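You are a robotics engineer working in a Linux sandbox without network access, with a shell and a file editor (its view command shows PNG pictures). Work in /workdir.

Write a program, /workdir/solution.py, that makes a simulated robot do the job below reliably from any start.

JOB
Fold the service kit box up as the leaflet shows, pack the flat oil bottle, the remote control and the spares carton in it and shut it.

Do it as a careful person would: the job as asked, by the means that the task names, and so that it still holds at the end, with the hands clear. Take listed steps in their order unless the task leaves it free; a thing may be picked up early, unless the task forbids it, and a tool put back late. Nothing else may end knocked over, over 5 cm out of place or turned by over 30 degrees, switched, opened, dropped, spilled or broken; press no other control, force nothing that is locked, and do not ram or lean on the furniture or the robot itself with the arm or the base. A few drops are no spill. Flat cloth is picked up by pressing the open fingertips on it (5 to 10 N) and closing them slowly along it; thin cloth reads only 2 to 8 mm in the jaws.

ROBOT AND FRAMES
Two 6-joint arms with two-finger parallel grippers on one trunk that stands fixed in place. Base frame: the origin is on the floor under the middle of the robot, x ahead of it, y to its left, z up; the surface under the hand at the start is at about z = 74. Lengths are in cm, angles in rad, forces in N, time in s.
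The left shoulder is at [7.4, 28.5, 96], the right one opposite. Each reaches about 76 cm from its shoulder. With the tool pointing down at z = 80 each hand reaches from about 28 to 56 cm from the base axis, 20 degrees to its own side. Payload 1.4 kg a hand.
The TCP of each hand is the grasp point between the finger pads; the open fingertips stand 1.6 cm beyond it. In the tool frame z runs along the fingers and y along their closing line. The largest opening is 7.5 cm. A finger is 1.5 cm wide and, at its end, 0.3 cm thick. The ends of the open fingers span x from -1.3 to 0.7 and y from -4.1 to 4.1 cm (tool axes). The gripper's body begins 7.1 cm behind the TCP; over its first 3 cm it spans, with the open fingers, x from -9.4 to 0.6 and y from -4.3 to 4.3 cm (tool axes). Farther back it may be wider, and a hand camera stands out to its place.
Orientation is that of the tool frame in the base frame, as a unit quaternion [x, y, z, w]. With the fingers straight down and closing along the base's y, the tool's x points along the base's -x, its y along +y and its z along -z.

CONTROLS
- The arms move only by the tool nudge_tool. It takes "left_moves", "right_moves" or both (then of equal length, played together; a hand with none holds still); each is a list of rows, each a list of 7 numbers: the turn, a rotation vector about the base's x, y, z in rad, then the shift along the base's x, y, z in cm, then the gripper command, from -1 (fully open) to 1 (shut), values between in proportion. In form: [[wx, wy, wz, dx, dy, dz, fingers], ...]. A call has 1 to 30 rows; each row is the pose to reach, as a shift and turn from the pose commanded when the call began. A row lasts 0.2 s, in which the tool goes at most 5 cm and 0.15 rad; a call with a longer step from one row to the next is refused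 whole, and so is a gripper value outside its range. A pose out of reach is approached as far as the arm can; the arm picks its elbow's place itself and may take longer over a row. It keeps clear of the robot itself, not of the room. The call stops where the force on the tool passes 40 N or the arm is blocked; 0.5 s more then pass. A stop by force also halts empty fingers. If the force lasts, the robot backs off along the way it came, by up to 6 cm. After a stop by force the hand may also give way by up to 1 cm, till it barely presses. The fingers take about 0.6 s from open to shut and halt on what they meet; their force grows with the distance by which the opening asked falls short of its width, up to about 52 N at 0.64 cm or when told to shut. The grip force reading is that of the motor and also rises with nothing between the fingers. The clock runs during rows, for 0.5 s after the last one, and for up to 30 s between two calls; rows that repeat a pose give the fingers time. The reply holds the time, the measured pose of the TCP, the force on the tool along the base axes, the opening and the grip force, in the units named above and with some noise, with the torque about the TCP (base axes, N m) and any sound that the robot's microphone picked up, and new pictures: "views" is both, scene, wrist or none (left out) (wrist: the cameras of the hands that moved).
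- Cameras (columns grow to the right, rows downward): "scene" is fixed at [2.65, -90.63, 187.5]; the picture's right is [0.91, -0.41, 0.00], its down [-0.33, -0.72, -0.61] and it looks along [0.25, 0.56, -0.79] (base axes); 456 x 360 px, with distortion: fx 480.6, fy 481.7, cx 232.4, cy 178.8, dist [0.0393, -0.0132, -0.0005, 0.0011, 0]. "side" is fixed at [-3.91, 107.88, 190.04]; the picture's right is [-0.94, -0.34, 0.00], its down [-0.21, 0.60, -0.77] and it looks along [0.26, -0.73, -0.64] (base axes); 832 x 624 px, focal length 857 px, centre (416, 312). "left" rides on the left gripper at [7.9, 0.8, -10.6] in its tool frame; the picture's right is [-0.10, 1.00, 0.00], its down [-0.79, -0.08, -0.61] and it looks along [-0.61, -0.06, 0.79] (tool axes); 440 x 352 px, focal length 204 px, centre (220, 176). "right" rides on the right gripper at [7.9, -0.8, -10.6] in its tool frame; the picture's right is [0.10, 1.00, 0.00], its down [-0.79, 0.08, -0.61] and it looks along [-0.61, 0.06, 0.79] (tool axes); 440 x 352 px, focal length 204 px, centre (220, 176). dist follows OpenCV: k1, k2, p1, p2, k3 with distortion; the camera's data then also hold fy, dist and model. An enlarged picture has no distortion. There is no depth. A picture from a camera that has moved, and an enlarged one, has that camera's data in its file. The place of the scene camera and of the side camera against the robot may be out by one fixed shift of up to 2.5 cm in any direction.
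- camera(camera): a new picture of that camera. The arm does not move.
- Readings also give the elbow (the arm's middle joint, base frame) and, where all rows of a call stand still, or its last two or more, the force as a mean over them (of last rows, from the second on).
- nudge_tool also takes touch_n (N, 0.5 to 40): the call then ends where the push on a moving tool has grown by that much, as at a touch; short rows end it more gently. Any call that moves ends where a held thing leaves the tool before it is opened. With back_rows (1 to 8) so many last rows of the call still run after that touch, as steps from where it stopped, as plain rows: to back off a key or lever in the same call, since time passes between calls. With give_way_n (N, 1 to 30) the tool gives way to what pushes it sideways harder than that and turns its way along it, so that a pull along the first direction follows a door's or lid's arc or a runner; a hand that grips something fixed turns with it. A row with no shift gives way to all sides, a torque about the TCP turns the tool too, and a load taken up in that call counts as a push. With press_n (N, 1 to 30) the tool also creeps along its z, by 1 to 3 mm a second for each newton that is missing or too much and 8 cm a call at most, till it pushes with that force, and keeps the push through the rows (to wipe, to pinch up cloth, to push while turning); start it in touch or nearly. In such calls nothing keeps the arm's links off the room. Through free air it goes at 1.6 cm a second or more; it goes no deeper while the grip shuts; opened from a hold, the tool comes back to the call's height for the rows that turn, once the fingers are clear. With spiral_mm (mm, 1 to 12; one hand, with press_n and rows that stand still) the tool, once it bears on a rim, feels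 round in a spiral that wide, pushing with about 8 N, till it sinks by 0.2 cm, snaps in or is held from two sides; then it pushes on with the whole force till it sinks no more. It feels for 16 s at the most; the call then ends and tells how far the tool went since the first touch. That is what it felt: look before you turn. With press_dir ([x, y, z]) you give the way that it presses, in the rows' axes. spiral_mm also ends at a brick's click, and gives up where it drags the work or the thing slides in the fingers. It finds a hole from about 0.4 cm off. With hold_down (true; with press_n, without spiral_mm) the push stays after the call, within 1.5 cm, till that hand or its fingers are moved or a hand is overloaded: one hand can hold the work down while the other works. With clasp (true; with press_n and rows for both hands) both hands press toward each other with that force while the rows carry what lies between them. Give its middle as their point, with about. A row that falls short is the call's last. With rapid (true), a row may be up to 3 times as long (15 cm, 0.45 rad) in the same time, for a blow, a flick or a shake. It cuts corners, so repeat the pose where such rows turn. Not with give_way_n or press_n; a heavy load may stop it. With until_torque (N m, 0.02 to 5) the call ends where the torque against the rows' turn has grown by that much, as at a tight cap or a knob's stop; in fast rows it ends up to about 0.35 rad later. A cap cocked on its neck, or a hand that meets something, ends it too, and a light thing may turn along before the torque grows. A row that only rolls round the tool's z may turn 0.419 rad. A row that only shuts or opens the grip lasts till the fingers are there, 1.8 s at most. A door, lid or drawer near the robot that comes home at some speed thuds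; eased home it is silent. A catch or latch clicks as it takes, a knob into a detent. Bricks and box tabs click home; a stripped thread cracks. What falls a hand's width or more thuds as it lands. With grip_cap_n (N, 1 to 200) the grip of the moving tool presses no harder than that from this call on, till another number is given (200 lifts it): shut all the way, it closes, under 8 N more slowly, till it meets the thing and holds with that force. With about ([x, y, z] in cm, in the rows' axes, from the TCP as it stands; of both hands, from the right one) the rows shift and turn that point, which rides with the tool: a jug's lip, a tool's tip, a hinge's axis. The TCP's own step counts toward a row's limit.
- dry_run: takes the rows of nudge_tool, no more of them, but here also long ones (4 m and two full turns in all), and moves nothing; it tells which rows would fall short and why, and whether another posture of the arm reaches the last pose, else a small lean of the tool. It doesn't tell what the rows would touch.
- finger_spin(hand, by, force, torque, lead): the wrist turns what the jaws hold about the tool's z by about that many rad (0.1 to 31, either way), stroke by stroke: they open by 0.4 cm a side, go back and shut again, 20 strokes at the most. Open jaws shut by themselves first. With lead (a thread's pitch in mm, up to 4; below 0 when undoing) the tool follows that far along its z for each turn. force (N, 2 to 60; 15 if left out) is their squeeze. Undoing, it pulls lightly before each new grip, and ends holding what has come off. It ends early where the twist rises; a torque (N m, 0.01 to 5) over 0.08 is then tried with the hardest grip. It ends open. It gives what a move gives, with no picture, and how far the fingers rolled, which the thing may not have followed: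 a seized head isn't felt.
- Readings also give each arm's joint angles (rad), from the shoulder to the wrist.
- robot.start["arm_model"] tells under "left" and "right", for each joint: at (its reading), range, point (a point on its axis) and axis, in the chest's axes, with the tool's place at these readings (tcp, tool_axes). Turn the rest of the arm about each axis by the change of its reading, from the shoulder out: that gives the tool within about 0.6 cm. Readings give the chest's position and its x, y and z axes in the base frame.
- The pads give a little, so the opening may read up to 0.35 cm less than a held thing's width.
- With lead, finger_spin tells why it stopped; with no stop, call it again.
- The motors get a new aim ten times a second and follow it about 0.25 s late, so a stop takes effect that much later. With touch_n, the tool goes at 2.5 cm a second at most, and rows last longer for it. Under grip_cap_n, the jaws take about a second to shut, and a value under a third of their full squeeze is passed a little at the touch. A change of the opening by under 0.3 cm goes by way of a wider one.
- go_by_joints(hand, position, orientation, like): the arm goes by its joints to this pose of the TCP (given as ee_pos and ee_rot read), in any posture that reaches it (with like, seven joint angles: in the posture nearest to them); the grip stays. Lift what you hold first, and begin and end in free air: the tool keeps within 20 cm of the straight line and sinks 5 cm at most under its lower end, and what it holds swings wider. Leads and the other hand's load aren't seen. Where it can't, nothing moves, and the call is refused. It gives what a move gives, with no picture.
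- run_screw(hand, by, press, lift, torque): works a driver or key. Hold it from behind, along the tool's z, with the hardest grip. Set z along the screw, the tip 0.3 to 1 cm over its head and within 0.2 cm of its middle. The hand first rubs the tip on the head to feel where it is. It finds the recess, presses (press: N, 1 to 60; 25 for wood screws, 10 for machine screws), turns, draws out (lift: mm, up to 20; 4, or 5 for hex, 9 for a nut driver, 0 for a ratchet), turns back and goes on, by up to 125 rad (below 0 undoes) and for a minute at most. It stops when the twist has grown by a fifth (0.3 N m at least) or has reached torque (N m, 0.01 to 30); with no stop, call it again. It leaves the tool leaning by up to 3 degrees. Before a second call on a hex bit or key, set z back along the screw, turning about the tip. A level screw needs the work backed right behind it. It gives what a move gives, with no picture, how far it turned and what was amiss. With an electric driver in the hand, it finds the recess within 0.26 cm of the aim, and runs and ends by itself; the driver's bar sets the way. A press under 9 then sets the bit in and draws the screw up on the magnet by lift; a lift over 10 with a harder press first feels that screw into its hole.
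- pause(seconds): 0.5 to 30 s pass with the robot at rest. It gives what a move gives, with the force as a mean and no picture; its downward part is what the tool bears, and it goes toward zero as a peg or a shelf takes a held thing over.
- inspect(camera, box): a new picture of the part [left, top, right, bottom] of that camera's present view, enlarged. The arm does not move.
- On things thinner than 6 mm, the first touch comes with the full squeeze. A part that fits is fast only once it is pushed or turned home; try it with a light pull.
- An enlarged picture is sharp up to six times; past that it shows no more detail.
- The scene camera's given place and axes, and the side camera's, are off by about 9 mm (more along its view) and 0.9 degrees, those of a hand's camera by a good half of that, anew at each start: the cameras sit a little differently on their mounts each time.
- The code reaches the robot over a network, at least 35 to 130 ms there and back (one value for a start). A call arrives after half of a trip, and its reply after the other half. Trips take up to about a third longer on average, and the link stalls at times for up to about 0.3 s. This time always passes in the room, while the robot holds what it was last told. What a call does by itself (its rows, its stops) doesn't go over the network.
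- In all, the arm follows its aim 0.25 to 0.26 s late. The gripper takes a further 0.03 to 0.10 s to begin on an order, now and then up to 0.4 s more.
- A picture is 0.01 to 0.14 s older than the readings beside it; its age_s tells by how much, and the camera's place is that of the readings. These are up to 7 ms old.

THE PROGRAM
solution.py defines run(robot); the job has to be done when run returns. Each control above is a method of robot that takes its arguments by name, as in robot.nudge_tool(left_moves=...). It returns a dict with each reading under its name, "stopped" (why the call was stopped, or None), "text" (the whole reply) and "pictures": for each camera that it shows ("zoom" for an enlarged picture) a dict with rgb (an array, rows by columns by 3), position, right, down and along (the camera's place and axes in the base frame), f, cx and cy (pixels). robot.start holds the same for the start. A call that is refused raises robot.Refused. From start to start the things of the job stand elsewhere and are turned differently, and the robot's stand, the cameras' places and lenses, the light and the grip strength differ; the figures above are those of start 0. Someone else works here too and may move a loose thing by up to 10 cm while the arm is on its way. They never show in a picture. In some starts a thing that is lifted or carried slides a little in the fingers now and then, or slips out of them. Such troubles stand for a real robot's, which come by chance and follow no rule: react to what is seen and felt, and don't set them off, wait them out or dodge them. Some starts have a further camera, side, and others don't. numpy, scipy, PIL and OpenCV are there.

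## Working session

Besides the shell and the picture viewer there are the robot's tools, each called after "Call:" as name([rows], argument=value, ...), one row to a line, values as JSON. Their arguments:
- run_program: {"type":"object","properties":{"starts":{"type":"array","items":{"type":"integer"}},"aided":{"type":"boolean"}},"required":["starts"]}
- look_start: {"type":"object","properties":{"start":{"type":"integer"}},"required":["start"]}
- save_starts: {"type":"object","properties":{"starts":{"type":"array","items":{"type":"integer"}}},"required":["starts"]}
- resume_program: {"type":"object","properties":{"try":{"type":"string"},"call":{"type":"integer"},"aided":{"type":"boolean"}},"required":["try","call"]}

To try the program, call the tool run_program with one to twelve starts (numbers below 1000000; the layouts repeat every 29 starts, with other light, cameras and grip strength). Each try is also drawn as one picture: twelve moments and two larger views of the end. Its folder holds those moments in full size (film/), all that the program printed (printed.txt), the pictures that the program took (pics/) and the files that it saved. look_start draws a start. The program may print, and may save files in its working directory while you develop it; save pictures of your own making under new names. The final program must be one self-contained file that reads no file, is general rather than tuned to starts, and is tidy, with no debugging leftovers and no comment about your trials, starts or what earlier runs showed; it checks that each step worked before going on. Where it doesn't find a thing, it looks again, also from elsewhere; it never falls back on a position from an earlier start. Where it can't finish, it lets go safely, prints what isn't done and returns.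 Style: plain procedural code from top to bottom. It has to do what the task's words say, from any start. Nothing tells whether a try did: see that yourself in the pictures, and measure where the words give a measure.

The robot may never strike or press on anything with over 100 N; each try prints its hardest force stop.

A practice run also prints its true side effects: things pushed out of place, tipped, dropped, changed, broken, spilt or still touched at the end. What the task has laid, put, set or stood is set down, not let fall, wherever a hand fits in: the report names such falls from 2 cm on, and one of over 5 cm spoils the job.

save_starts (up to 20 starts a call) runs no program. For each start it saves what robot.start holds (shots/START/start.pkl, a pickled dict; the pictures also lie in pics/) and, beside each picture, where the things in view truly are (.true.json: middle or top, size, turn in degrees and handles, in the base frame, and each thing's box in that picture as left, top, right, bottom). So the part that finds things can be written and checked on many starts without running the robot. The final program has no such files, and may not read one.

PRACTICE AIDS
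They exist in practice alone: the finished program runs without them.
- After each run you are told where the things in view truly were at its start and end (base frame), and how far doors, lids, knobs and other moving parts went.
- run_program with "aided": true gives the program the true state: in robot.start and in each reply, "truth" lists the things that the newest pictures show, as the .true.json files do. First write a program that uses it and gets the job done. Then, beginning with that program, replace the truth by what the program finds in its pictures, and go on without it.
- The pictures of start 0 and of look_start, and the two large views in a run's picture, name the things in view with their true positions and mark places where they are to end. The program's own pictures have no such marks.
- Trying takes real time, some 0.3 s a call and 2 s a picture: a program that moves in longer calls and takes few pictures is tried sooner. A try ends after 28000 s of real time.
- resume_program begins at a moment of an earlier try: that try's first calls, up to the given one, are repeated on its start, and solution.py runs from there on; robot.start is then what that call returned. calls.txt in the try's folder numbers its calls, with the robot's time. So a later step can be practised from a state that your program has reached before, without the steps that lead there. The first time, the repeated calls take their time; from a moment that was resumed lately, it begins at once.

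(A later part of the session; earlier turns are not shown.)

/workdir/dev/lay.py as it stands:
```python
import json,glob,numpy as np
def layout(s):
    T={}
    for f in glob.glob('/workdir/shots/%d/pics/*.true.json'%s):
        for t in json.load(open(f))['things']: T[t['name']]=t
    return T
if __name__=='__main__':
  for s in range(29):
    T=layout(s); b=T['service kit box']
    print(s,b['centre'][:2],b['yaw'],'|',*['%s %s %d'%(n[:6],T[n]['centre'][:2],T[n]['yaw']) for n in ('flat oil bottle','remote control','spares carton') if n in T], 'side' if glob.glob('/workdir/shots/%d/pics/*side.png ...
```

```bash
cd /workdir; sed -n 88,110p dev/p3_setup.py; cat dev/d0.py dev/e0.py dev/build.py dev/ed.py dev/mall.sh
```

```text
def card_balls(*changes):
    """Small balls all over those parts of the card that stand up, now and with the given angles changed."""
    points = [np.full((1, 3), 999.0)]
    for change in ({},) + changes:
        for name, (R, t) in panel_frames(with_angles(change)).items():
            low, high = np.min(PANELS[name][3], 0), np.max(PANELS[name][3], 0)
            grid = np.meshgrid(*[np.linspace(a, b, int(b - a) + 2) for a, b in zip(low, high)], [0])
            points.append(np.reshape(grid, (3, -1)).T @ R.T + t)
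    points = np.vstack(points)
    points = points[points[:, 2] > S['est']['table'][0] + 1.5]
    return points, np.full(len(points), 0.3)


def gap(a, b):
    return (cdist(a[0], b[0]) - a[1][:, None] - b[1]).min()


def away_from(balls, point):
    """The balls apart from those level with a point or below it that lie close by."""
    keep = (np.linalg.norm(balls[0] - point, axis=1) > 6) | (balls[0][:, 2] > point[2] + 0.3)
    return balls[0][keep], balls[1][keep]


# ======== development harness
import pickle, time, traceback, base64
LOG = []
MOCK = False
V = 'wrist'
LAST = 'wrist'
TRIES = 3
AID = True
_call = call
def call(name, **args):
    r = _call(name, **args)
    S['n'] = S.get('n', 0) + 1
    rec = {k: v for k, v in r.items() if k not in ('pictures', 'text')}
    rec['pics'] = {c: {a: b for a, b in p.items() if a != 'rgb'} for c, p in (r.get('pictures') or {}).items()}
    if not MOCK:
        for c, p in (r.get('pictures') or {}).items():
            cv2.imwrite('c%03d_%s.png' % (S['n'], c), p['rgb'][:, :, ::-1])
        LOG.append((S['n'], name, args, rec, pickle.dumps({k: v for k, v in S.items() if k not in ('robot', 'reply', 'views', 'scene', 'free', 'T') and not k.startswith('_')})))
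    T = things(r); S.setdefault('T', {}).update(T)
    if r.get('stopped'): say('STOP', r['stopped'][:110])
    snd = [l for l in r['text'].split('\n') if l and name == 'nudge_tool' and not l.startswith(('left_', 'right_', 'chest', 'time_s')) and 'joints allow' not in l and 'stops so far' not in l and not r.get('stopped')]
    if snd: say('NOTE', snd)
    return r
_take_view = take_view
def take_view(camera, pic):
    v = _take_view(camera, pic) if 'rgb' in pic else {'hand': camera}
    v['n'] = S.get('n', 0)
    return v
def note(kind, **data):
    if not MOCK: LOG.append((S.get('n', 0), kind, data, {}, pickle.dumps({k: v for k, v in S.items() if k not in ('robot', 'reply', 'views', 'scene', 'free') and not k.startswith('_')})))
def ids(views): return [(v['n'], v['hand']) for v in views]
def say(*a):
    with open('out.txt', 'a') as f: f.write('[%d] ' % S.get('n', 0) + ' '.join(str(np.round(x, 2)) if isinstance(x, (np.ndarray, float)) else str(tuple(round(float(y), 2) if isinstance(y, float) else y for y in x)) if isinstance(x, (tuple, list)) else str(x) for x in a) + '\n')
NAMES = {'left side': 'side-', 'right side': 'side+', 'left front ear': 'ear-', 'right front ear': 'ear+', 'left back ear': 'rear-', 'right back ear': 'rear+', 'front wall': 'front', 'wall top': 'top', 'inner wall': 'inner', 'back wall': 'back', 'lid': 'lid', 'lid flap': 'flap', 'left lid wing': 'wing-', 'right lid wing': 'wing+', 'flat oil bottle': 'oil bottle'}
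def things(r):
    out = {}
    for x in r.get('truth') or []:
        n = x['name'].replace('service kit ', '').replace('box ', '')
        if NAMES.get(n, n) in PANELS or NAMES.get(n, n) in ITEMS or n == 'box': out[NAMES.get(n, n)] = x
    return out
def true_box(T):
    b = T['box']; a = np.radians(b['yaw']); num = []
    for n in ('front', 'back'):
        if n in T: num.append((vec(*T[n]['pivot']) - b['centre']) * (1 if n == 'back' else -1))
    for n in ('side+', 'side-'):
        if n in T: num.append(turn(Z, np.pi / 2) @ (vec(*T[n]['pivot']) - b['centre']) * (1 if n == 'side+' else -1))
    if num:
        d = np.sum(num, 0); a2 = np.arctan2(-d[0], d[1]); a += np.clip((a2 - a + np.pi) % (2 * np.pi) - np.pi, -.009, .009)
    return vec(*b['centre'][:2], a)
def hinges(r, T=None):
    T = T or things(r); out = []
    for n in CREASES + ['box']:
        if n in T:
            t = '%s=%.0f' % (n, T[n]['now']) if n != 'box' else 'box %s %s t%s' % (T['box']['centre'], T['box']['yaw'], T['box']['tilt'])
            if t.replace('-0', '0') != S.setdefault('_h', {}).get(n, n + '=0'): out.append(t)
            S['_h'][n] = t.replace('-0', '0')
    return ' '.join(out)
def peek(tag='', rad=16):
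    if MOCK or 'side' not in S['cams']: return
    p = S['cams']['side']; L = (on_box(0, 0, 3) - p['position']) @ np.column_stack([p['right'], p['down'], p['along']]); u, v = p['f'] * L[:2] / L[2] + [p['cx'], p['cy']]; s = p['f'] * rad / L[2]
    r = call('inspect', camera='side', box=[int(max(0, u - s * 1.3)), int(max(0, v - s)), int(min(832, u + s * 1.3)), int(min(624, v + s))]); say(tag, 'peek', hinges(r))
def run(robot):
    np.set_printoptions(suppress=True, linewidth=200)
    try:
        if RESUME:
            S.update(pickle.loads(base64.b64decode(RESUME))); S['robot'] = robot; S['reply'] = robot.start
            S.setdefault('shifts', 0)
            if 'edge' in S: S['free'] = true_free()
        else:
            if not MOCK: pickle.dump({k: v for k, v in robot.start.items()}, open('start.pkl', 'wb'))
            S['cams'] = {c: {a: b for a, b in p.items() if a != 'rgb'} for c, p in robot.start['pictures'].items()}
            S['T'] = things(robot.start)
        main(robot)
    except Exception:
        say(traceback.format_exc())
    finally:
        say('END', S['reply']['time_s'])
        if not MOCK: pickle.dump(LOG, open('log.pkl', 'wb'))
def held(hold): return (*(box_frame()[1].T @ (hold['p'] - on_box(0, 0)))[:2], *hold['R'][:2, 2])
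def trace(h, tag=''):
    if MOCK: return
    r = S['reply']; o, A = box_frame(); g = S['goal'][h]; R = hand_pose(h)[1]
    f = lambda v, k=1: ','.join('%.*f' % (k, x) for x in v)
    z = A.T @ R[:, 2]; want = g['p'] + g['e'] * g['R'][:, 1]
    say(tag, h[0].upper(), f(A.T @ (want - o)), 'miss', f(A.T @ (fingertip(h) - want)), 'tilt', f(np.degrees(np.arctan2(z[:2], -z[2])), 0), 'w', r[h + '_grip_width'], '%.0fN' % r[h + '_finger_force'],
        'f', f(A.T @ g['f'], 0), 'F', f(A.T @ vec(*r.get(h + '_mean force', r[h + '_ft_force'])), 0), hinges(r))
LAYOUT = [(48.9, -0.1), (47.8, 7.6), (40.8, -7.7), (46.6, -1.6), (46.8, 1.0), (44.8, -10.8), (48.4, -14.9), (41.3, -7.9), (46.2, -12.2), (41.1, -7.5), (45.5, -19.4), (33.7, -17.7), (39.0, -18.0), (41.3, -12.5), (47.6, -1.7), (47.0, -3.3), (49.7, -14.3), (45.3, -8.2), (47.5, -9.7), (38.1, 8.0), (43.0, -7.5), (51.2, -11.6), (41.1, 8.3), (38.4, -16.5), (46.2, -6.3), (50.3, -16.5), (52.7, 5.4), (37.8, -1.9), (44.3, -2.1)]
EDGES = [23,23,21,25,34,23,25,21,22,19,27,18.5,17,28.5,25,31,27,28,29,24.5,23,33.5,24,18,30,22,31,17,25]
FEET = [(70,-2,72,-34),(66,-8,76,26),(56,36,65,-4),(71,29,73,-12),(76,4,80,36),(68,27,72,-12),(66,-26,70,12),(60,-30,72,5),(69,-38,69,5),(64,15,66,-24),(72,20,78,-20),(53,14,67,-25),(59,27,65,-15),(72,22,74,-22),(66,23,73,-15),(71,15,77,-30),(70,20,76,-20),(73,6,73,-32),(70,-7,72,30),(63,-30,72,8),(62,31,73,-8),(71,17,79,-22),(63,21,69,-12),(55,-22,60,20),(70,-22,78,15),(65,10,66,-28),(72,11,76,-28),(60,18,70,-14),(66,0,74,35)]
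def gauged(b):
    g, at = S['gauge'], S['anchor']
    return np.r_[(turn(Z, g[2]) @ vec(*(b[:2] - at[:2]), 0))[:2] + at[:2] + g[:2], b[2] + g[2]]
def true_free():
    x, y = np.meshgrid(MAP_X, MAP_Y, indexing='ij')
    return (x > S['edge'] + 1) & (x < S['far'][None] - 2) & (y > -48) & (y < 42) & ((y < 32) | (x < 42))
_find_blank, _map_bench, _find_item, _survey, _track = find_blank, map_bench, find_item, survey, track
def wrap(a, p=2 * np.pi): return (a + p / 2) % p - p / 2
def find_blank(views):
    note('find_blank', views=ids(views))
    ok = MOCK or _find_blank(views)
    if 'box' in S['T']:
        S['anchor'] = true_box(S['T']); S['gauge'] = np.zeros(3); S['anchor'][2] = S['est']['box'][2] + wrap(S['anchor'][2] - S['est']['box'][2])
        if MOCK: S['est']['box'] = S['anchor'].copy()
        S['lay'] = int(np.argmin(np.linalg.norm(np.array(LAYOUT) - S['anchor'][:2], axis=1)))
    say('blank', ok, S['est']['box'], S.get('anchor'))
    return ok
def survey():
    a = np.ones(1) if MOCK else _survey()
    if 'anchor' in S: S['gauge'] = S['est']['box'] - S['anchor']
    say('layout', S.get('lay'), 'gauge', S.get('gauge'), S['est']['table'], 'agree', a)
    return a
def map_bench(views):
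    note('map_bench', views=ids(views))
    if not MOCK: return _map_bench(views)
    S['edge'] = EDGES[S['lay']] + S['gauge'][0]; x0, y0, x1, y1 = FEET[S['lay']]
    ends = sorted([(y0, x0), (y1, x1)])
    S['far'] = np.where((MAP_Y > ends[0][0] - 2) & (MAP_Y < ends[1][0] + 2), np.interp(MAP_Y, *zip(*ends)), 200.0)
    S['free'] = true_free()
def find_item(name, views, near=None, least=0.4):
    note('find_item', name=name, views=ids(views), near=near)
    if MOCK and near is not None: return near.copy()
    if MOCK and S['items'].get(name) is not None: return S['items'][name]
    x = S['T'].get(name); b = x and gauged(vec(*x['centre'][:2], np.radians(x['yaw'])))
    if MOCK: return b
    f = _find_item(name, views, near, least)
    if x and f is not None:
        d = f - b; d[2] = wrap(d[2], np.pi); say('item', name, f, 'err', d, *(['z', x['centre'][2], 'tilt', x['tilt']] if x['tilt'] > 3 else []), 'WRONG' * bool(np.abs(d * (1, 1, 10)).max() > 2))
    else: say('item', name, f, 'true', b, 'NONE' * (f is None))
    return f
def track(views, name):
    note('track', name=name, views=ids(views))
    if MOCK: return np.ones(1)
    a = _track(views, name); T = S['T']
    if 'box' not in T:
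        say('SEEN t=%.0f' % S['reply']['time_s'], a, S['est']['box'], ' '.join('%s=%.0f' % (n, angle(n)) for n in CREASES if abs(angle(n)) > 2.5))
        return a
    b = gauged(true_box(T)); d = S['est']['box'] - b; d[2] = wrap(d[2])
    tol = lambda n: 5 if 'side' in n or 'wing' in n else 9 if 'ear' in n or n == 'front' else 16
    off = {n: T[n]['now'] for n in CREASES if n in T and abs(T[n]['now'] - angle(n)) > tol(n)}
    now = {n: round(T[n]['now']) for n in CREASES if n in T}; was = S.get('_was', {}); S['_was'] = now
    say('SEEN t=%.0f' % S['reply']['time_s'], a, S['est']['box'], 'err', d, *['TILT %s' % T['box']['tilt']] * (T['box']['tilt'] > 3),
        ' '.join('%s=%.0f/%.0f' % (n, v, angle(n)) for n, v in now.items() if abs(v - was.get(n, 0)) > 2 or n in off or n == name), *['WRONG', *off] * bool(off))
    return a
def main(robot):
    job(robot)
"""build.py exp.py [run_dir call]  -> solution.py"""
import sys,glob,pickle,base64
src=''.join(open(f).read() for f in sorted(glob.glob('/workdir/dev/p[0-9]_*.py')))+open('/workdir/dev/d0.py').read()
res='None'
if len(sys.argv)>2:
    L=pickle.load(open(sys.argv[2]+'/log.pkl','rb')); n=int(sys.argv[3])
    off=L[-1][0]-int(open(sys.argv[2]+'/calls.txt').read().strip().split('\n')[-1].split()[0])
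    st=pickle.loads([l for l in L if l[0]==n+off][0][4]); st['n']=n; print('offset',off,[l[1] for l in L if l[0]==n+off])
    res=repr(base64.b64encode(pickle.dumps(st)).decode())
src+='\nRESUME = '+res+'\n'+open(sys.argv[1]).read()
compile(src,'solution.py','exec')
open('/workdir/solution.py','w').write(src)
def sub(f,a,b,n=1):
    s=open('/workdir/dev/'+f).read(); assert s.count(a)>=1,(f,a); assert n!=1 or s.count(a)==1,(f,a,s.count(a)); open('/workdir/dev/'+f,'w').write(s.replace(a,b))
def cut(f,a,b,new=''):
    s=open('/workdir/dev/'+f).read(); i=s.index(a); j=s.index(b,i) if b else len(s); open('/workdir/dev/'+f,'w').write(s[:i]+new+s[j:])
cd /workdir
echo $@ | tr ' ' '\n' | OMP_NUM_THREADS=1 xargs -P2 -I{} sh -c 'python3 dev/mock.py {} > tmp/mock{}.txt 2>&1'
for n in $@; do echo "== $n: $(grep -E 'TROUBLE|STOPPED|ARMS|Error|route|drag|draw|park|cpu' tmp/mock$n.txt | sed -E 's/^\[[0-9]+\] //; s/\(.*//; s/\[.*//' | uniq -c | sed -E 's/^ +1 //; s/^ +//' | tr '\n' ';' | cut -c1-330)"; done
```

```bash
cd /workdir; cat dev/p2_box.py dev/p2_see.py
```

```text
# ---------------------------------------------------------------- the box

CARD = 0.3
# name: parent, a point of the crease, its axis, outline (cm, on the flat blank; y towards the lid)
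PANELS = {
    'base': (None, None, None, [(-10.15, -8.15), (10.15, -8.15), (10.15, 8.15), (-10.15, 8.15)]),
    'front': ('base', (0, -8.15), -X, [(-10.35, -8.15), (-10.35, -12.97), (10.35, -12.97), (10.35, -8.15)]),
    'top': ('front', (0, -12.97), -X, [(-9.9, -12.97), (-9.9, -13.66), (9.9, -13.66), (9.9, -12.97)]),
    'inner': ('top', (0, -13.66), -X, [(-9.9, -13.66), (-9.7, -18.3), (-7.4, -18.3), (-7.25, -18.6), (-4.1, -18.6),
                                       (-3.95, -18.3), (3.95, -18.3), (4.1, -18.6), (7.25, -18.6), (7.4, -18.3),
                                       (9.7, -18.3), (9.9, -13.66)]),
    'back': ('base', (0, 8.15), X, [(10.2, 8.15), (10.2, 12.95), (-10.2, 12.95), (-10.2, 8.15)]),
    'lid': ('back', (0, 12.95), X, [(9.75, 12.95), (9.75, 28.27), (-9.75, 28.27), (-9.75, 12.95)]),
    'flap': ('lid', (0, 28.27), X, [(9.2, 28.27), (8.05, 32.19), (-8.05, 32.19), (-9.2, 28.27)]),
}
for side, sign in (('+', 1), ('-', -1)):
    for name, parent, point, axis, outline in (
            ('side', 'base', (10.15, 0), -sign * Y, [(10.15, -7.85), (14.97, -7.85), (14.97, 7.85), (10.15, 7.85)]),
            ('ear', 'side' + side, (0, -7.82), -X,
             [(10.55, -7.82), (10.55, -13.8), (13.85, -13.8), (14.85, -12.1), (14.85, -7.82)]),
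            ('rear', 'side' + side, (0, 7.82), X,
             [(14.85, 7.82), (14.85, 11.6), (13.85, 13.35), (10.55, 13.35), (10.55, 7.82)]),
            ('wing', 'lid', (9.7, 0), -sign * Y,
             [(9.7, 13.5), (10.8, 13.7), (12, 14.8), (13, 16.4), (13.75, 18), (13.75, 26), (9.7, 27.6)])):
        PANELS[name + side] = (parent, (sign * point[0], point[1]), axis, [(sign * x, y) for x, y in outline[::sign]])
CREASES = list(PANELS)[1:]


OUTLINES = [np.c_[panel[3], np.zeros(len(panel[3]))] for panel in PANELS.values()]


def outline_points():
    """Points all round each panel: the panel's number, the point, and the outward direction there."""
    found = []
    for k, outline in enumerate(OUTLINES):
        for a, b in zip(outline, np.roll(outline, -1, 0)):
            length = np.linalg.norm(b - a)
            found += [(k, *(a + share * (b - a)), *cross(b - a, Z) / length)
                      for share in np.linspace(0.12, 0.88, int(length * 1.6)) if length > 1.5]
    found = np.array(found)
    return found[:, 0].astype(int), found[:, 1:4], found[:, 4:]


EDGE_PANEL, EDGE_POINT, EDGE_OUT = outline_points()


def box_frame(est=None):
    """Middle of the base's underside, and the box's axes."""
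    box = (est or S['est'])['box']
    return vec(box[0], box[1], (est or S['est'])['table'][0]), turn(Z, box[2])


def on_box(x, y, z=0.0):
    origin, axes = box_frame()
    return origin + axes @ vec(x, y, z)


def box_dir(x, y, z=0.0):
    return box_frame()[1] @ vec(x, y, z)


def angle(name):
    return S['est'][name][0] / DEG


def with_angles(angles):
    """The estimates with some creases at other angles (degrees)."""
    return {**S['est'], **{name: vec(a * DEG) for name, a in angles.items()}}


def expect(angles):
    S['est'] = with_angles(angles)


def panel_frames(est):
    """For each panel the rotation and shift from the flat blank to the base frame."""
    origin, axes = box_frame(est)
    frames = {'base': (axes, origin + Z * CARD / 2)}
    for name in CREASES:
        parent, point, axis, _ = PANELS[name]
        R, t = frames[parent]
        fold = turn(axis, est[name][0])
        frames[name] = R @ fold, t + R @ (vec(*point, 0) - fold @ vec(*point, 0))
    return frames


# ---------------------------------------------------------------- seeing

MAP_X, MAP_Y = np.arange(10, 90, 0.5), np.arange(-70, 62, 0.5)
FINGERTIP = vec(0.47, 3.9, 1.57)
# How far a hand's joint readings and its camera's mount may be out; and, from picture to picture,
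# how far the joints wander and by how many pixels the blur makes the card grow.
ARM_DOUBT = vec(0.012, 0.02, 0.025, 0.04, 0.04, 0.04, 0.5, 0.25, 0.5, 0.007, 0.007, 0.005)
PLAY = vec(0.001, 0.0015, 0.002, 0.0025, 0.002, 0.0025, 0.3)


def start_estimates(start):
    S['est'] = {'box': np.zeros(3), 'table': vec(74), 'left': np.zeros(12), 'right': np.zeros(12),
                **{name: np.zeros(1) for name in CREASES}}
    S.update(mount={}, items={}, felt={}, dip={}, shifts=0, far=np.full(len(MAP_Y), 200.0))
    for hand in HANDS:
        R = Rotation.from_quat(start[hand + '_ee_rot']).as_matrix()
        pic = start['pictures'][hand]
        S['mount'][hand] = (R.T @ (vec(*pic['position']) - start[hand + '_ee_pos']),
                            R.T @ np.column_stack([pic['right'], pic['down'], pic['along']]))


def mount(hand, est):
    at, axes = S['mount'][hand]
    return at + est[hand][6:9], turn(est[hand][9:]) @ axes


def camera_pose(view, est, play=None):
    hand, play = view['hand'], view['play'] if play is None else play
    p, R = chain(hand, view['q'] + est[hand][:6] + play[:6])[:2]
    at, axes = mount(hand, est)
    return p + R @ at, R @ axes


def project(view, pose, points):
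    local = (points - pose[0]) @ pose[1]
    return view['f'] * local[..., :2] / np.maximum(local[..., 2:], 0.5) + view['centre']


def sample(image, pixels, order=1, **args):
    return map_coordinates(image, [pixels[..., 1], pixels[..., 0]], order=order, **args)


def fill(image, pixels, value):
    cv2.fillPoly(image, [np.int32(np.clip(pixels, -9000, 9000) * 16)], value, cv2.LINE_8, 4)


def ramp(value, low, high):
    """-1 at low and beyond it, 1 at high and beyond it."""
    return np.clip(2 * (value - low) / (high - low) - 1, -1, 1)


def take_view(hand, pic):
    """A hand's picture with what is needed to place its camera. Light, warmth (red over blue) and green are
    logarithms; they are 0 for a grey, as the gripper is, that is as bright as the blue mat."""
    view = {'hand': hand, 'q': link_angles(hand), 'play': np.zeros(7), 'rgb': pic['rgb'], 'f': pic['f'],
            'centre': vec(pic['cx'], pic['cy']) - 0.5}
    rgb = cv2.GaussianBlur(pic['rgb'].astype(np.float32), (0, 0), 0.6) + 2
    rgb /= rgb[290:330, 150:290].mean((0, 1))
    red, green, blue = np.log(rgb).transpose(2, 0, 1)
    view.update(warm=red - blue, green=green - (red + blue) / 2, light=(red + green + blue) / 3)
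    mat = (np.abs(view['warm'] + 0.25) < 0.12) & (np.abs(view['green'] - 0.02) < 0.07) & (view['light'] > 0.9)
    view['light'] -= np.median(view['light'][mat]) if mat.sum() > 500 else 1.5
    view['brown'] = (rgb[..., 0] - rgb[..., 2]) / np.exp(np.median(np.log(rgb[..., 1]) - view['light']))
    fingers, half = np.zeros(mat.shape, np.uint8), S['reply'][hand + '_grip_width'] / 2
    fingers[262:] = 1
    slices = [[(x, y, TIP - h) for x in (0.6, -0.5 - 0.87 * h) for y in (half, half + thick)]
              for h, thick in ((0, 0.25), (2, 0.55), (4.5, 1.5), (7, 2.2), (9, 2.3))]
    for a, b, sign in [(a, b, sign) for a, b in zip(slices, slices[1:]) for sign in (1, -1)]:
        pixels = project(view, mount(hand, S['est']), np.array(a + b) * (1, sign, 1))
        fill(fingers, cv2.convexHull(np.float32(pixels))[:, 0], 1)
    view['clear'] = 1 - cv2.dilate(fingers, None, iterations=3)
    return view


def climb(score, x, steps, halvings):
    """Go uphill from x, one unknown at a time, in ever smaller steps."""
    best = score(x)
    for size in 0.5 ** np.arange(halvings + 1):
        for _ in range(8):
            before = best
            for step in np.r_[np.diag(steps), -np.diag(steps)] * size:
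                value = score(x + step)
                if value > best:
                    best, x = value, x + step
            if best == before:
                break
    return best, x


def paint(view, pose, frames):
    """A picture of the box's model, three times enlarged, in which each panel shows its number plus one;
    and for each such number how bright the panel should be: 1 if it faces up, -1 if it stands."""
    image = np.zeros([3 * n for n in view['warm'].shape], np.uint8)
    corners = [outline @ R.T + t for outline, (R, t) in zip(OUTLINES, frames)]
    for k in np.argsort([c[:, 2].mean() for c in corners]):
        fill(image, 3 * project(view, pose, corners[k]) + 1, int(k) + 1)
    return image, ramp(vec(0, *[R[2, 2] * np.sign(R[:, 2] @ (pose[0] - t)) for R, t in frames]), 0.3, 0.9)


def cover(views, est):
    """How well the model covers the card in the pictures, and is bright and dark where that is."""
    frames, total = list(panel_frames(est).values()), 0
    for view in views:
        if 'card' not in view:
            card = ramp(view['warm'], 0.1, 0.33) * view['clear'] * ((view['light'] > -1) | (view['warm'] > 0.2))
            view['card'] = np.dstack([card, (card > 0) * ramp(view['light'], -0.65, -0.3)])[::2, ::2].reshape(-1, 2)
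        image, bright = paint(view, camera_pose(view, est), frames)
        image = image[1::6, 1::6].ravel()
        card, light = view['card'][image > 0].T
        total += card.sum() + 0.3 * light @ bright[image[image > 0]]
    return total


def edge_frames(est):
    frames = list(panel_frames(est).values())
    return frames, np.array([f[0] for f in frames])[EDGE_PANEL], np.array([f[1] for f in frames])[EDGE_PANEL]


def match_edges(view, est, play, reach):
    """For the outline points that should show, against the bench or against card in another light, the place nearby
    where the picture has such an edge. Returns their numbers, places on the blank, pixels, the edges' normals and
    whether they are against the bench; and how many points find their edge on the spot, less those that don't."""
    pose = camera_pose(view, est, play)
    frames, R, t = edge_frames(est)
    image, bright = paint(view, pose, frames)
    seen_at = lambda points: project(view, pose, np.einsum('nij,nj->ni', R, points) + t)
    at = seen_at(EDGE_POINT)
    along = seen_at(EDGE_POINT + 0.1 * cross(Z, EDGE_OUT)) - at
    normal = np.c_[-along[:, 1], along[:, 0]] / (np.linalg.norm(along, axis=1)[:, None] + 1e-9)
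    normal *= np.sign(((seen_at(EDGE_POINT + 0.1 * EDGE_OUT) - at) * normal).sum(1))[:, None]
    within, beyond = (sample(image, 3 * (at + d * normal) + 1, 0) for d in (-1, 1.5))
    contrast = bright[EDGE_PANEL + 1] - bright[beyond]
    k = np.flatnonzero((within == EDGE_PANEL + 1) & ((beyond == 0) | (np.abs(contrast) > 1)) & (sample(view['clear'], at, 0) > 0))
    # A cut face that is in sight is dark: it belongs to a dark panel's picture, but only half to a bright one's.
    sight = np.einsum('nji,nj->ni', R, pose[0] - t) - EDGE_POINT
    face = np.where((sight * EDGE_OUT).sum(1) > 0, np.where(bright[EDGE_PANEL + 1] > 0, 0, -1), 1) * np.sign(sight[:, 2])
    points = EDGE_POINT + np.outer(face, Z) * CARD / 2
    outer, normal, offsets = beyond[k] == 0, normal[k], np.arange(-reach - 1, reach + 1.01, 0.25)
    line = seen_at(points)[k, None] + normal[:, None] * offsets[:, None]
    values = np.where(outer[:, None], sample(view['brown'], line, mode='nearest'),
                      0.6 * np.sign(contrast[k, None]) * np.exp(sample(view['light'], line, mode='nearest')))
    drop = (values[:, :-8] - values[:, 8:]) * sample(view['clear'], line, 0)[:, 4:-4]
    best = drop.argmax(1)
    good = (drop.max(1) > 0.08) & (best > 0) & (best < drop.shape[1] - 1)
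    votes = good * np.exp(-0.35 * (offsets[best + 4] - outer * play[6]) ** 2) - np.where(outer, 0.4, 0.15)
    return (k[good], points[k[good]], line[good, best[good] + 4], normal[good], outer[good]), votes


def adjust(views, doubt, reaches, play_doubt, extra=None):
    """Fit the estimates named in doubt (name: standard deviations), and each view's play, to the edges in the views.
    Returns for each view the share of the outline points that agree."""
    prior, names = S['est'], list(doubt)
    scale = np.concatenate([doubt[n] for n in names] + [play_doubt] * len(views))
    cuts = np.cumsum([len(doubt[n]) for n in names])

    def unpack(x):
        parts = np.split(x * scale, cuts)
        return {**prior, **{n: prior[n] + d for n, d in zip(names, parts)}}, parts[-1].reshape(-1, 7)

    def errors(x, only=None):
        est, plays = unpack(x)
        _, R, t = edge_frames(est)
        out = []
        for i, (view, play, (k, points, pixels, normal, outer)) in enumerate(zip(views, plays, matches)):
            if only in (None, i):
                seen = project(view, camera_pose(view, est, play), np.einsum('nij,nj->ni', R[k], points) + t[k])
            out.append(((seen - pixels) * normal).sum(1) + outer * play[6] if only in (None, i) else now[i])
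        return out + [extra(est) if extra else np.zeros(0)]

    x = np.r_[np.zeros(cuts[-1]), np.concatenate([view['play'] / play_doubt for view in views])]
    for reach in reaches:
        est, plays = unpack(x)
        matches, votes = zip(*[match_edges(view, est, play, reach) for view, play in zip(views, plays)])
        now = errors(x)
        e = np.concatenate(now)
        J = np.column_stack([np.concatenate(errors(x + 1e-3 * d, (k - cuts[-1]) // 7 if k >= cuts[-1] else None)) - e
                             for k, d in enumerate(np.eye(len(x)))]) / 1e-3
        noise, edge, dx = max(0.5, reach / 5), np.arange(len(e)) < len(e) - len(now[-1]), np.zeros(len(x))
        for _ in range(6):
            weight = np.where(edge, 0.2 / (noise ** 2 + (e + J @ dx) ** 2), 1)
            dx = -np.linalg.solve(J.T @ (J * weight[:, None]) + np.eye(len(x)), J.T @ (weight * e) + x)
        x = x + dx
    S['est'], plays = unpack(x)
    for view, play in zip(views, plays):
        view['play'] = play
    return np.array([(v > 0).sum() / (len(v) + 10) for v in votes])


def find_fingertips(hand, views):
    """Pixels of the two open fingertips, from pictures with different things behind them."""
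    grey = np.median([v['rgb'].astype(np.float32).mean(2) for v in views], 0)
    found = []
    for sign in (-1, 1):
        u, v = np.int32(project(views[0], S['mount'][hand], FINGERTIP * vec(1, sign, 1)))
        patch = cv2.resize(grey[v - 16:v + 24, u - 20:u + 20], None, fx=5, fy=5, interpolation=cv2.INTER_CUBIC)
        dark = (patch < (np.percentile(patch[-40:], 15) + np.median(patch[:60])) / 2).astype(np.uint8)
        labels = cv2.connectedComponents(cv2.morphologyEx(dark, cv2.MORPH_OPEN, np.ones((7, 7))))[1]
        rows, cols = np.nonzero(labels == np.bincount(labels[-1][labels[-1] > 0], minlength=2).argmax())
        top = rows.min()
        found.append(vec(u - 20 + (cols[rows < top + 8].mean() - 2) / 5, v - 16 + (top - 2.5) / 5))
    return np.array(found)


def calibrate(views):
    """Joint offsets, camera mounts and the blank's place from pictures of the flat blank."""
    tips = {h: find_fingertips(h, [v for v in views if v['hand'] == h]) for h in HANDS}

    def tip_errors(est):
        both = np.array([FINGERTIP * vec(1, -1, 1), FINGERTIP])
        return np.concatenate([(project(views[0], mount(h, est), both) - tips[h]).ravel() / 0.4 for h in HANDS])

    doubt = {'box': vec(2.5, 2.5, 0.07), 'table': vec(0.3), 'left': ARM_DOUBT, 'right': ARM_DOUBT}
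    return adjust(views, doubt, (36, 28, 22, 16, 12, 8, 5, 3, 2), PLAY, tip_errors)


# The panels that a step bends together, and angles (degrees) at which it may have left them.
OUTCOMES = {name: ([name], [[a] for a in range(0, 111, 5)]) for name in CREASES}
OUTCOMES['front'] = (['front', 'top', 'inner'], [(0, 0, 0), (0, 10, 0), (0, 20, 0), (20, 10, 0), (32, 12, 3), (42, 12, 5), (52, 33, 70),
                                                 (50, 33, 25), (55, 45, 40), (75, 60, 50), (90, 79, 100)])
OUTCOMES['lid'] = (['back', 'lid', 'flap'], [(*pair, flap) for flap in (45, 65, 87) for pair in
                                             ((0, 0), (12, 0), (24, 0), (40, 0), (50, 20), (52, 42), (65, 60), (80, 75), (89, 92))])
OUTCOMES[None] = ([], [])


def track(views, name):
    """Bring the box's place and its creases' angles up to date; name is the panel that was last worked on.
    Returns for each view the share of the outline that is where it should be."""
    worked, outcomes = OUTCOMES[name]
    if name in ('side+', 'side-') and angle('ear' + name[-1]) < 30:
        worked = [name, 'ear' + name[-1], 'rear' + name[-1]]
        outcomes = [(a, ear, ear) for a in range(0, 101, 5) for ear in (0, -14, -30) if a > 50 or not ear]
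    now = vec(*map(angle, worked))
    doubt = {n: vec(DEG * (5 if angle(n) > 3 or 'ear' in n and angle('side' + n[-1]) > 30 else 0.3)) for n in CREASES}
    doubt['box'] = vec(0.6, 0.6, 0.03)

    def score(angles):
        est = with_angles(dict(zip(worked, angles)))
        return cover(views, est) + 4 * sum(match_edges(view, est, view['play'], 2)[1].sum() for view in views)

    for size, reaches in ((3, (9, 6, 4, 3)), (0.75, (6, 4, 3, 2))):
        box = climb(lambda box: cover(views, {**S['est'], 'box': box}), S['est']['box'], size * vec(1, 1, 0.05), 3)[1]
        S['est'] = {**S['est'], 'box': box}
        adjust(views, {'box': doubt['box']}, reaches, 2 * PLAY)
        if worked:
            first = max([now] + [vec(*outcome) for outcome in outcomes], key=score)
            steps = vec(*[4 if n in ('top', 'lid') else 8 for n in worked])
            now = climb(lambda angles: score(angles) - 3 * (((angles - first) / steps) ** 2).sum(), first, steps, 1)[1]
            expect(dict(zip(worked, now)))
    return adjust(views, {**doubt, **{n: vec(DEG * (2 if n == 'top' else 6)) for n in worked}}, (4, 3, 2.5, 2), 2 * PLAY)


def from_above(view, image, height=0.0):
    """A picture laid out over the map of the bench, at a height above it; 0 where nothing is seen."""
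    cells = np.stack(np.meshgrid(MAP_X, MAP_Y, S['est']['table'] + height, indexing='ij'), -1)[:, :, 0]
    return sample(np.float32(image * view['clear']), project(view, camera_pose(view, S['est']), cells))


def peak(values):
    i, j = np.unravel_index(values.argmax(), values.shape)
    return vec(MAP_X[i], MAP_Y[j])


def find_blank(views):
    """The flat blank's place: the largest patch of card, turned the way in which the outline fits it best."""
    card = sum(from_above(view, ramp(view['warm'], 0.22, 0.36)) for view in views)
    middle, start, found = peak(cv2.GaussianBlur(card, (0, 0), 14)), S['est'], []
    place = lambda x: {**start, 'box': np.r_[x[:2] - 6 * turn(Z, x[2])[:2, 1], x[2]]}
    for half in (0, np.pi):
        score = lambda x: cover(views, place(x))
        x = max((np.r_[middle, half + a] for a in np.arange(-1.5, 1.6, 0.25)), key=score)
        S['est'] = place(climb(score, x, vec(4, 4, 0.12), 2)[1])
        agree = adjust([dict(view) for view in views], {'box': vec(2, 2, 0.05), 'left': ARM_DOUBT, 'right': ARM_DOUBT},
                       (20, 15, 11, 8, 5, 3, 2), PLAY)
        found.append((agree.mean(), S['est']))
    agree, est = max(found, key=lambda f: f[0])
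    S['est'] = est if agree > 0.45 else start
    return agree > 0.45


def first_along_x(cells):
    """For each y of the map the least x whose cell is set."""
    return np.where(cells.any(0), MAP_X[cells.argmax(0)], 200.0)


def map_bench(views):
    """Where the bench begins, how far the leaflet stands at each y, and where the bench is bare."""
    def share(test):
        return sum(from_above(v, test(v['warm'], v['green'], v['light'])) for v in views) / np.maximum(seen, 0.5)

    seen = sum(from_above(view, 1) for view in views)
    blue = share(lambda warm, green, light: (np.abs(warm + 0.25) < 0.13) & (np.abs(green - 0.02) < 0.08) & (light > -0.7))
    green = share(lambda warm, green, light: (np.abs(warm + 0.15) < 0.15) & (np.abs(green - 0.19) < 0.1) & (light > -0.9))
    brown = share(lambda warm, green, light: (np.abs(warm - 0.35) < 0.2) & (np.abs(green - 0.05) < 0.08) & (light > -0.5))
    white = share(lambda warm, green, light: (np.abs(warm - 0.02) < 0.12) & (np.abs(green) < 0.08) & (light > -0.3))
    front = first_along_x(cv2.erode(np.uint8(blue + green > 0.45), None, iterations=2) > 0) - 1
    front = front[(np.abs(MAP_Y) < 45) & (front < front.min() + 6)]
    S['edge'] = np.percentile(front, 35)
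    leaflet = (white > 0.55) & (cv2.blur(white, (25, 25), anchor=(12, 0)) > 0.45) & (MAP_X[:, None] > S['edge'] + 15)
    far = first_along_x(leaflet)
    far[green[np.minimum(np.searchsorted(MAP_X, far), len(MAP_X)) - 6, np.arange(len(far))] > 0.5] = 200
    S['far'] = minimum_filter(median_filter(np.where(np.abs(MAP_Y) < 45, far, 200), 13), 13)
    S['free'] = (blue + green + brown > 0.6) & (MAP_X[:, None] > S['edge'] + 1) & (MAP_X[:, None] < S['far'] - 2)


# name: width, length, height, the length of its plain body, how far from that body's middle it has a green patch
# (below 0: a red one), and its place in the box
ITEMS = {'oil bottle': (3.8, 10.7, 2.0, 7.5, 1.6, (-5.9, 0)),
         'remote control': (3.6, 9.6, 1.7, 9.6, -3.1, (5.9, 0)),
         'spares carton': (4.4, 6.6, 2.0, 6.6, 0, (0, 3))}


def colour_of(name, view):
    """1 where a picture has the colour of a thing (white, black or blue), and -1 where it hasn't."""
    warm, green, light = view['warm'], view['green'], view['light']
    tests = {'oil bottle': [ramp(np.abs(warm - 0.02), 0.21, 0.11), ramp(light, -0.75, -0.4), ramp(green, 0.16, 0.08)],
             'remote control': [ramp(light, -0.25, -0.65), ramp(warm, 0.35, 0.15), ramp(warm, -0.6, -0.35)],
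             'spares carton': [ramp(warm, -0.33, -0.6)]}
    return np.min(tests[name], 0) * view['clear']


def find_item(name, views, near=None, least=0.4):
    """A thing's pose (x, y, turn) from the view that shows it best; None if it fits less well than asked."""
    width, length, height, body, mark, _ = ITEMS[name]
    grid = np.stack(np.meshgrid(*[np.arange(-8, 8.1, 0.25)] * 2, [0], indexing='ij'), -1)[:, :, 0]

    def stencil(points, slant=np.zeros(3)):
        """Weights that sum to 0.5 over the body, seen at a slant, and to -0.5 over a band round it."""
        out = np.min([(np.abs(points + share * slant)[..., :2] - (width / 2, body / 2)).max(-1) for share in (-0.5, 0, 0.5)], 0)
        weights = np.tanh(-out / 0.5) * (out < 1.8)
        return weights / 2 / np.where(weights > 0, weights[weights > 0].sum(), -weights[weights < 0].sum())

    def read(image, pose, points, z):
        return sample(image, project(view, camera, points @ turn(Z, pose[2]).T + vec(*pose[:2], S['est']['table'][0] + z)))

    allowed = (MAP_X[:, None] > S['edge']) & (MAP_X[:, None] < S['far'] + 3)
    if near is not None:
        allowed &= np.hypot(MAP_X[:, None] - near[0], MAP_Y - near[1]) < 14
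    turns, best = np.arange(0, np.pi, np.pi / 12), (least, None)
    for view in views:
        colour, camera = colour_of(name, view), camera_pose(view, S['est'])
        flat = from_above(view, colour, height / 2)
        fits = np.max([cv2.filter2D(flat, -1, stencil(grid[::2, ::2] @ turn(Z, a))) for a in turns], 0) * allowed
        while fits.max() > 0.75 * least:
            x, y = peak(fits)
            fits *= np.hypot(MAP_X[:, None] - x, MAP_Y - y) > 6
            sight = vec(x, y, S['est']['table'][0]) - camera[0]
            score = lambda pose: (stencil(grid, height * sight @ turn(Z, pose[2]) / sight[2]) * read(colour, pose, grid, height / 2)).sum()
            fit, pose = climb(score, max((vec(x, y, a) for a in turns), key=score), vec(0.4, 0.4, 0.1), 3)
            ends = [np.sign(mark) * read(view['green'], pose, grid[30:35, 30:35] + way * mark * Y, height).mean() for way in (1, -1)]
            fit *= np.interp(min(np.ptp(ends), max(ends)), (0.02, 0.07), (0.4, 1)) if mark else 1
            fit *= 0.7 - 0.3 * unit(sight)[2]
            pose[:2] += np.sign(ends[0] - ends[1]) * (length - body) / 2 * turn(Z, pose[2])[:2, 1]
            best = max(best, (fit, pose), key=lambda f: f[0])
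    return best[1]
```

```bash
cd /workdir; cat dev/fit_arm.py; ls dev; cat dev/mock.py 2>/dev/null | head -120
```

```text
exec(open('/workdir/dev/vs.py').read())
import re
D=pickle.load(open('/workdir/runs/064_start9/dry.pkl','rb'))
D+=[('arm','right',joints_of('left',H),G,t) for H,G,t in pickle.load(open(glob.glob('/workdir/runs/028*/dry.pkl')[0],'rb'))]
ARM=[];BOD=[]
for kind,h,qo,G,t in D:
    m=re.search(r'\(row (\d+): the arm would meet (the other arm|the robot.s body); short by ([\d.]+) cm',t)
    if not m:
        if 'fall short' not in t and 'REFUSED' not in t: (ARM if kind=='arm' else BOD).append((h,qo,joints_of(h,G[-1]),1))
        continue
    k=int(m.group(1))-1; s=float(m.group(3))
    if k==0: continue
    step=np.linalg.norm(G[k]['p']-G[k-1]['p']); g=blend(G[k],G[k-1],min(s/step,1))
    (ARM if 'other' in m.group(2) else BOD).append((h,qo,joints_of(h,g),0))
nm=['b%d'%i for i in range(7)]+['f']*26+['w5','w4','a1','a2','a3','el']
def balls_q(hand,q,w=7.5):
    p,R,at,_=chain(hand,q); arm=[at[4]]+[at[3]+s*(at[2]-at[3]) for s in(0,.25,.5,.75,1)]
    finger=FINGER+vec(0,w/2,0,0); tool=np.vstack([BODY,finger,finger*vec(1,-1,1,1)])
    return np.vstack([p+(tool[:,:3]+TIP*Z)@R.T,arm]),np.r_[tool[:,3],6.8,[6]*5]
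if __name__=='__main__':
    from collections import defaultdict
    print(len(ARM),len(BOD)); by=defaultdict(list)
    for h,qo,q,free in ARM:
        a,b=balls_q(h,q),balls_q(OTHER[h],qo,0); d=cdist(a[0],b[0])-a[1][:,None]-b[1]; i,j=np.unravel_index(d.argmin(),d.shape)
        by[free,tuple(sorted((nm[i],nm[j])))].append(d.min())
    for k,v in sorted(by.items()):
        if len(v)>1: print(k,len(v),np.percentile(v,[0,50,100]).round(1))
    for h,qo,q,free in BOD:
        p,R,at,ax=chain(h,q); a=balls_q(h,q); i=(a[0][:,0]-a[1]).argmin() if 0 else (a[0][:35,0]-a[1][:35]).argmin()
        print(h[0],free,'tip',(p+TIP*R[:,2]).round(1),'w5',at[4].round(1),'w4',at[3].round(1),'x',R[:,0].round(1),nm[i],(a[0][i]-a[1][i]*X).round(1))
base.py
build.py
cal1.py
cal2.py
d0.py
e0.py
e1.py
e2.py
e3.py
ed.py
est16.txt
ev_arms.py
ev_cal.py
ev_find.py
ev_item.py
ev_track.py
fit_arm.py
fr1.py
kin.py
lay.py
lg.py
mall.sh
map1.py
mk.sh
mock.py
mont.py
old
out.sh
outl.py
p1_arm.py
p2_box.py
p2_see.py
p3_setup.py
p4_fold.py
p5_pack.py
p6_job.py
prof.py
reach.py
reach2.py
rect.py
sc.py
sc2.py
sc3.py
sh_free.py
sh_track.py
t_cal.py
tips.py
top.py
vs.py
"""kinematic mock: python3 dev/mock.py start  (uses solution.py)"""
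import sys,pickle,json,glob,os,time
sys.path.insert(0,'/workdir/dev')
from lay import layout
def load(path='/workdir/solution.py'):
    G={}; exec(compile(open(path).read(),path,'exec'),G); return G
class Mock:
    class Refused(Exception): pass
    def __init__(s,G,n):
        s.G=G; s.start=pickle.load(open('/workdir/shots/%d/start.pkl'%n,'rb')); s.start['truth']=list(layout(n).values()); s.r=dict(s.start); s.t=0; s.calls=0
    def nudge_tool(s,**k):
        G=s.G; np=G['np']; S=G['S']; r=dict(s.r); r['stopped']=None; r['text']='heard: click' if k.get('grip_cap_n')==14 else ''; r['truth']=[]; r['pictures']={}
        for h in G['HANDS']:
            if h+'_moves' in k:
                q=S['want'][h].copy(); w=S['goal'][h]['w']
                if k.get('grip_cap_n')==25 and S['goal'][h]['p'][2]<75.1 and abs(S['goal'][h]['R'][2,1])<.3: s.hold=h,(4.2 if h=='left' else 3.6)
                if k.get('grip_cap_n')==200: s.hold=None
                if getattr(s,'hold',None) and s.hold[0]==h: w=s.hold[1]
                if h=='left': q=(q-[0,0,0,0,np.pi,0])*[-1,1,1,1,-1,-1]
                r[h+'_joint angles']=[q[0],q[1],0,*q[2:]]; r[h+'_grip_width']=round(w,2); n=len(k[h+'_moves']); r[h+'_finger_force']=10
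                if k.get('views'): r['pictures'][h]={}
        s.t+=0.2*n+0.7; s.calls+=1; r['time_s']=s.t; s.r=r
        g=G['gap'](*[G['arm_balls'](h,S['goal'][h]) for h in G['HANDS']])
        if g<1: G['say']('ARMS',g)
        return r
    def go_by_joints(s,**k): return s.r
    def pause(s,seconds): s.t+=seconds; return s.r
    def inspect(s,**k): return {**s.r,'pictures':{'zoom':{}}}
    def camera(s,**k): return {**s.r,'pictures':{k['camera']:{}}}
if __name__=='__main__':
    d='/workdir/tmp/m%s'%sys.argv[1]; os.makedirs(d,exist_ok=True); os.chdir(d); open('out.txt','w').close()
    G=load(); G['MOCK']=True
    m=Mock(G,int(sys.argv[1]))
    if len(sys.argv)>2:
        L=pickle.load(open('/workdir/'+sys.argv[2]+'/log.pkl','rb')); m.r=[l for l in L if l[0]<=int(sys.argv[3]) and 'left_ee_pos' in l[3]][-1][3]; m.r['text']=''; m.r['pictures']={}; m.start=m.r
    t=time.time(); G['run'](m); print(open('out.txt').read(), 'cpu %.1f'%(time.time()-t),'sim %.0f'%m.t,'calls',m.calls)
```

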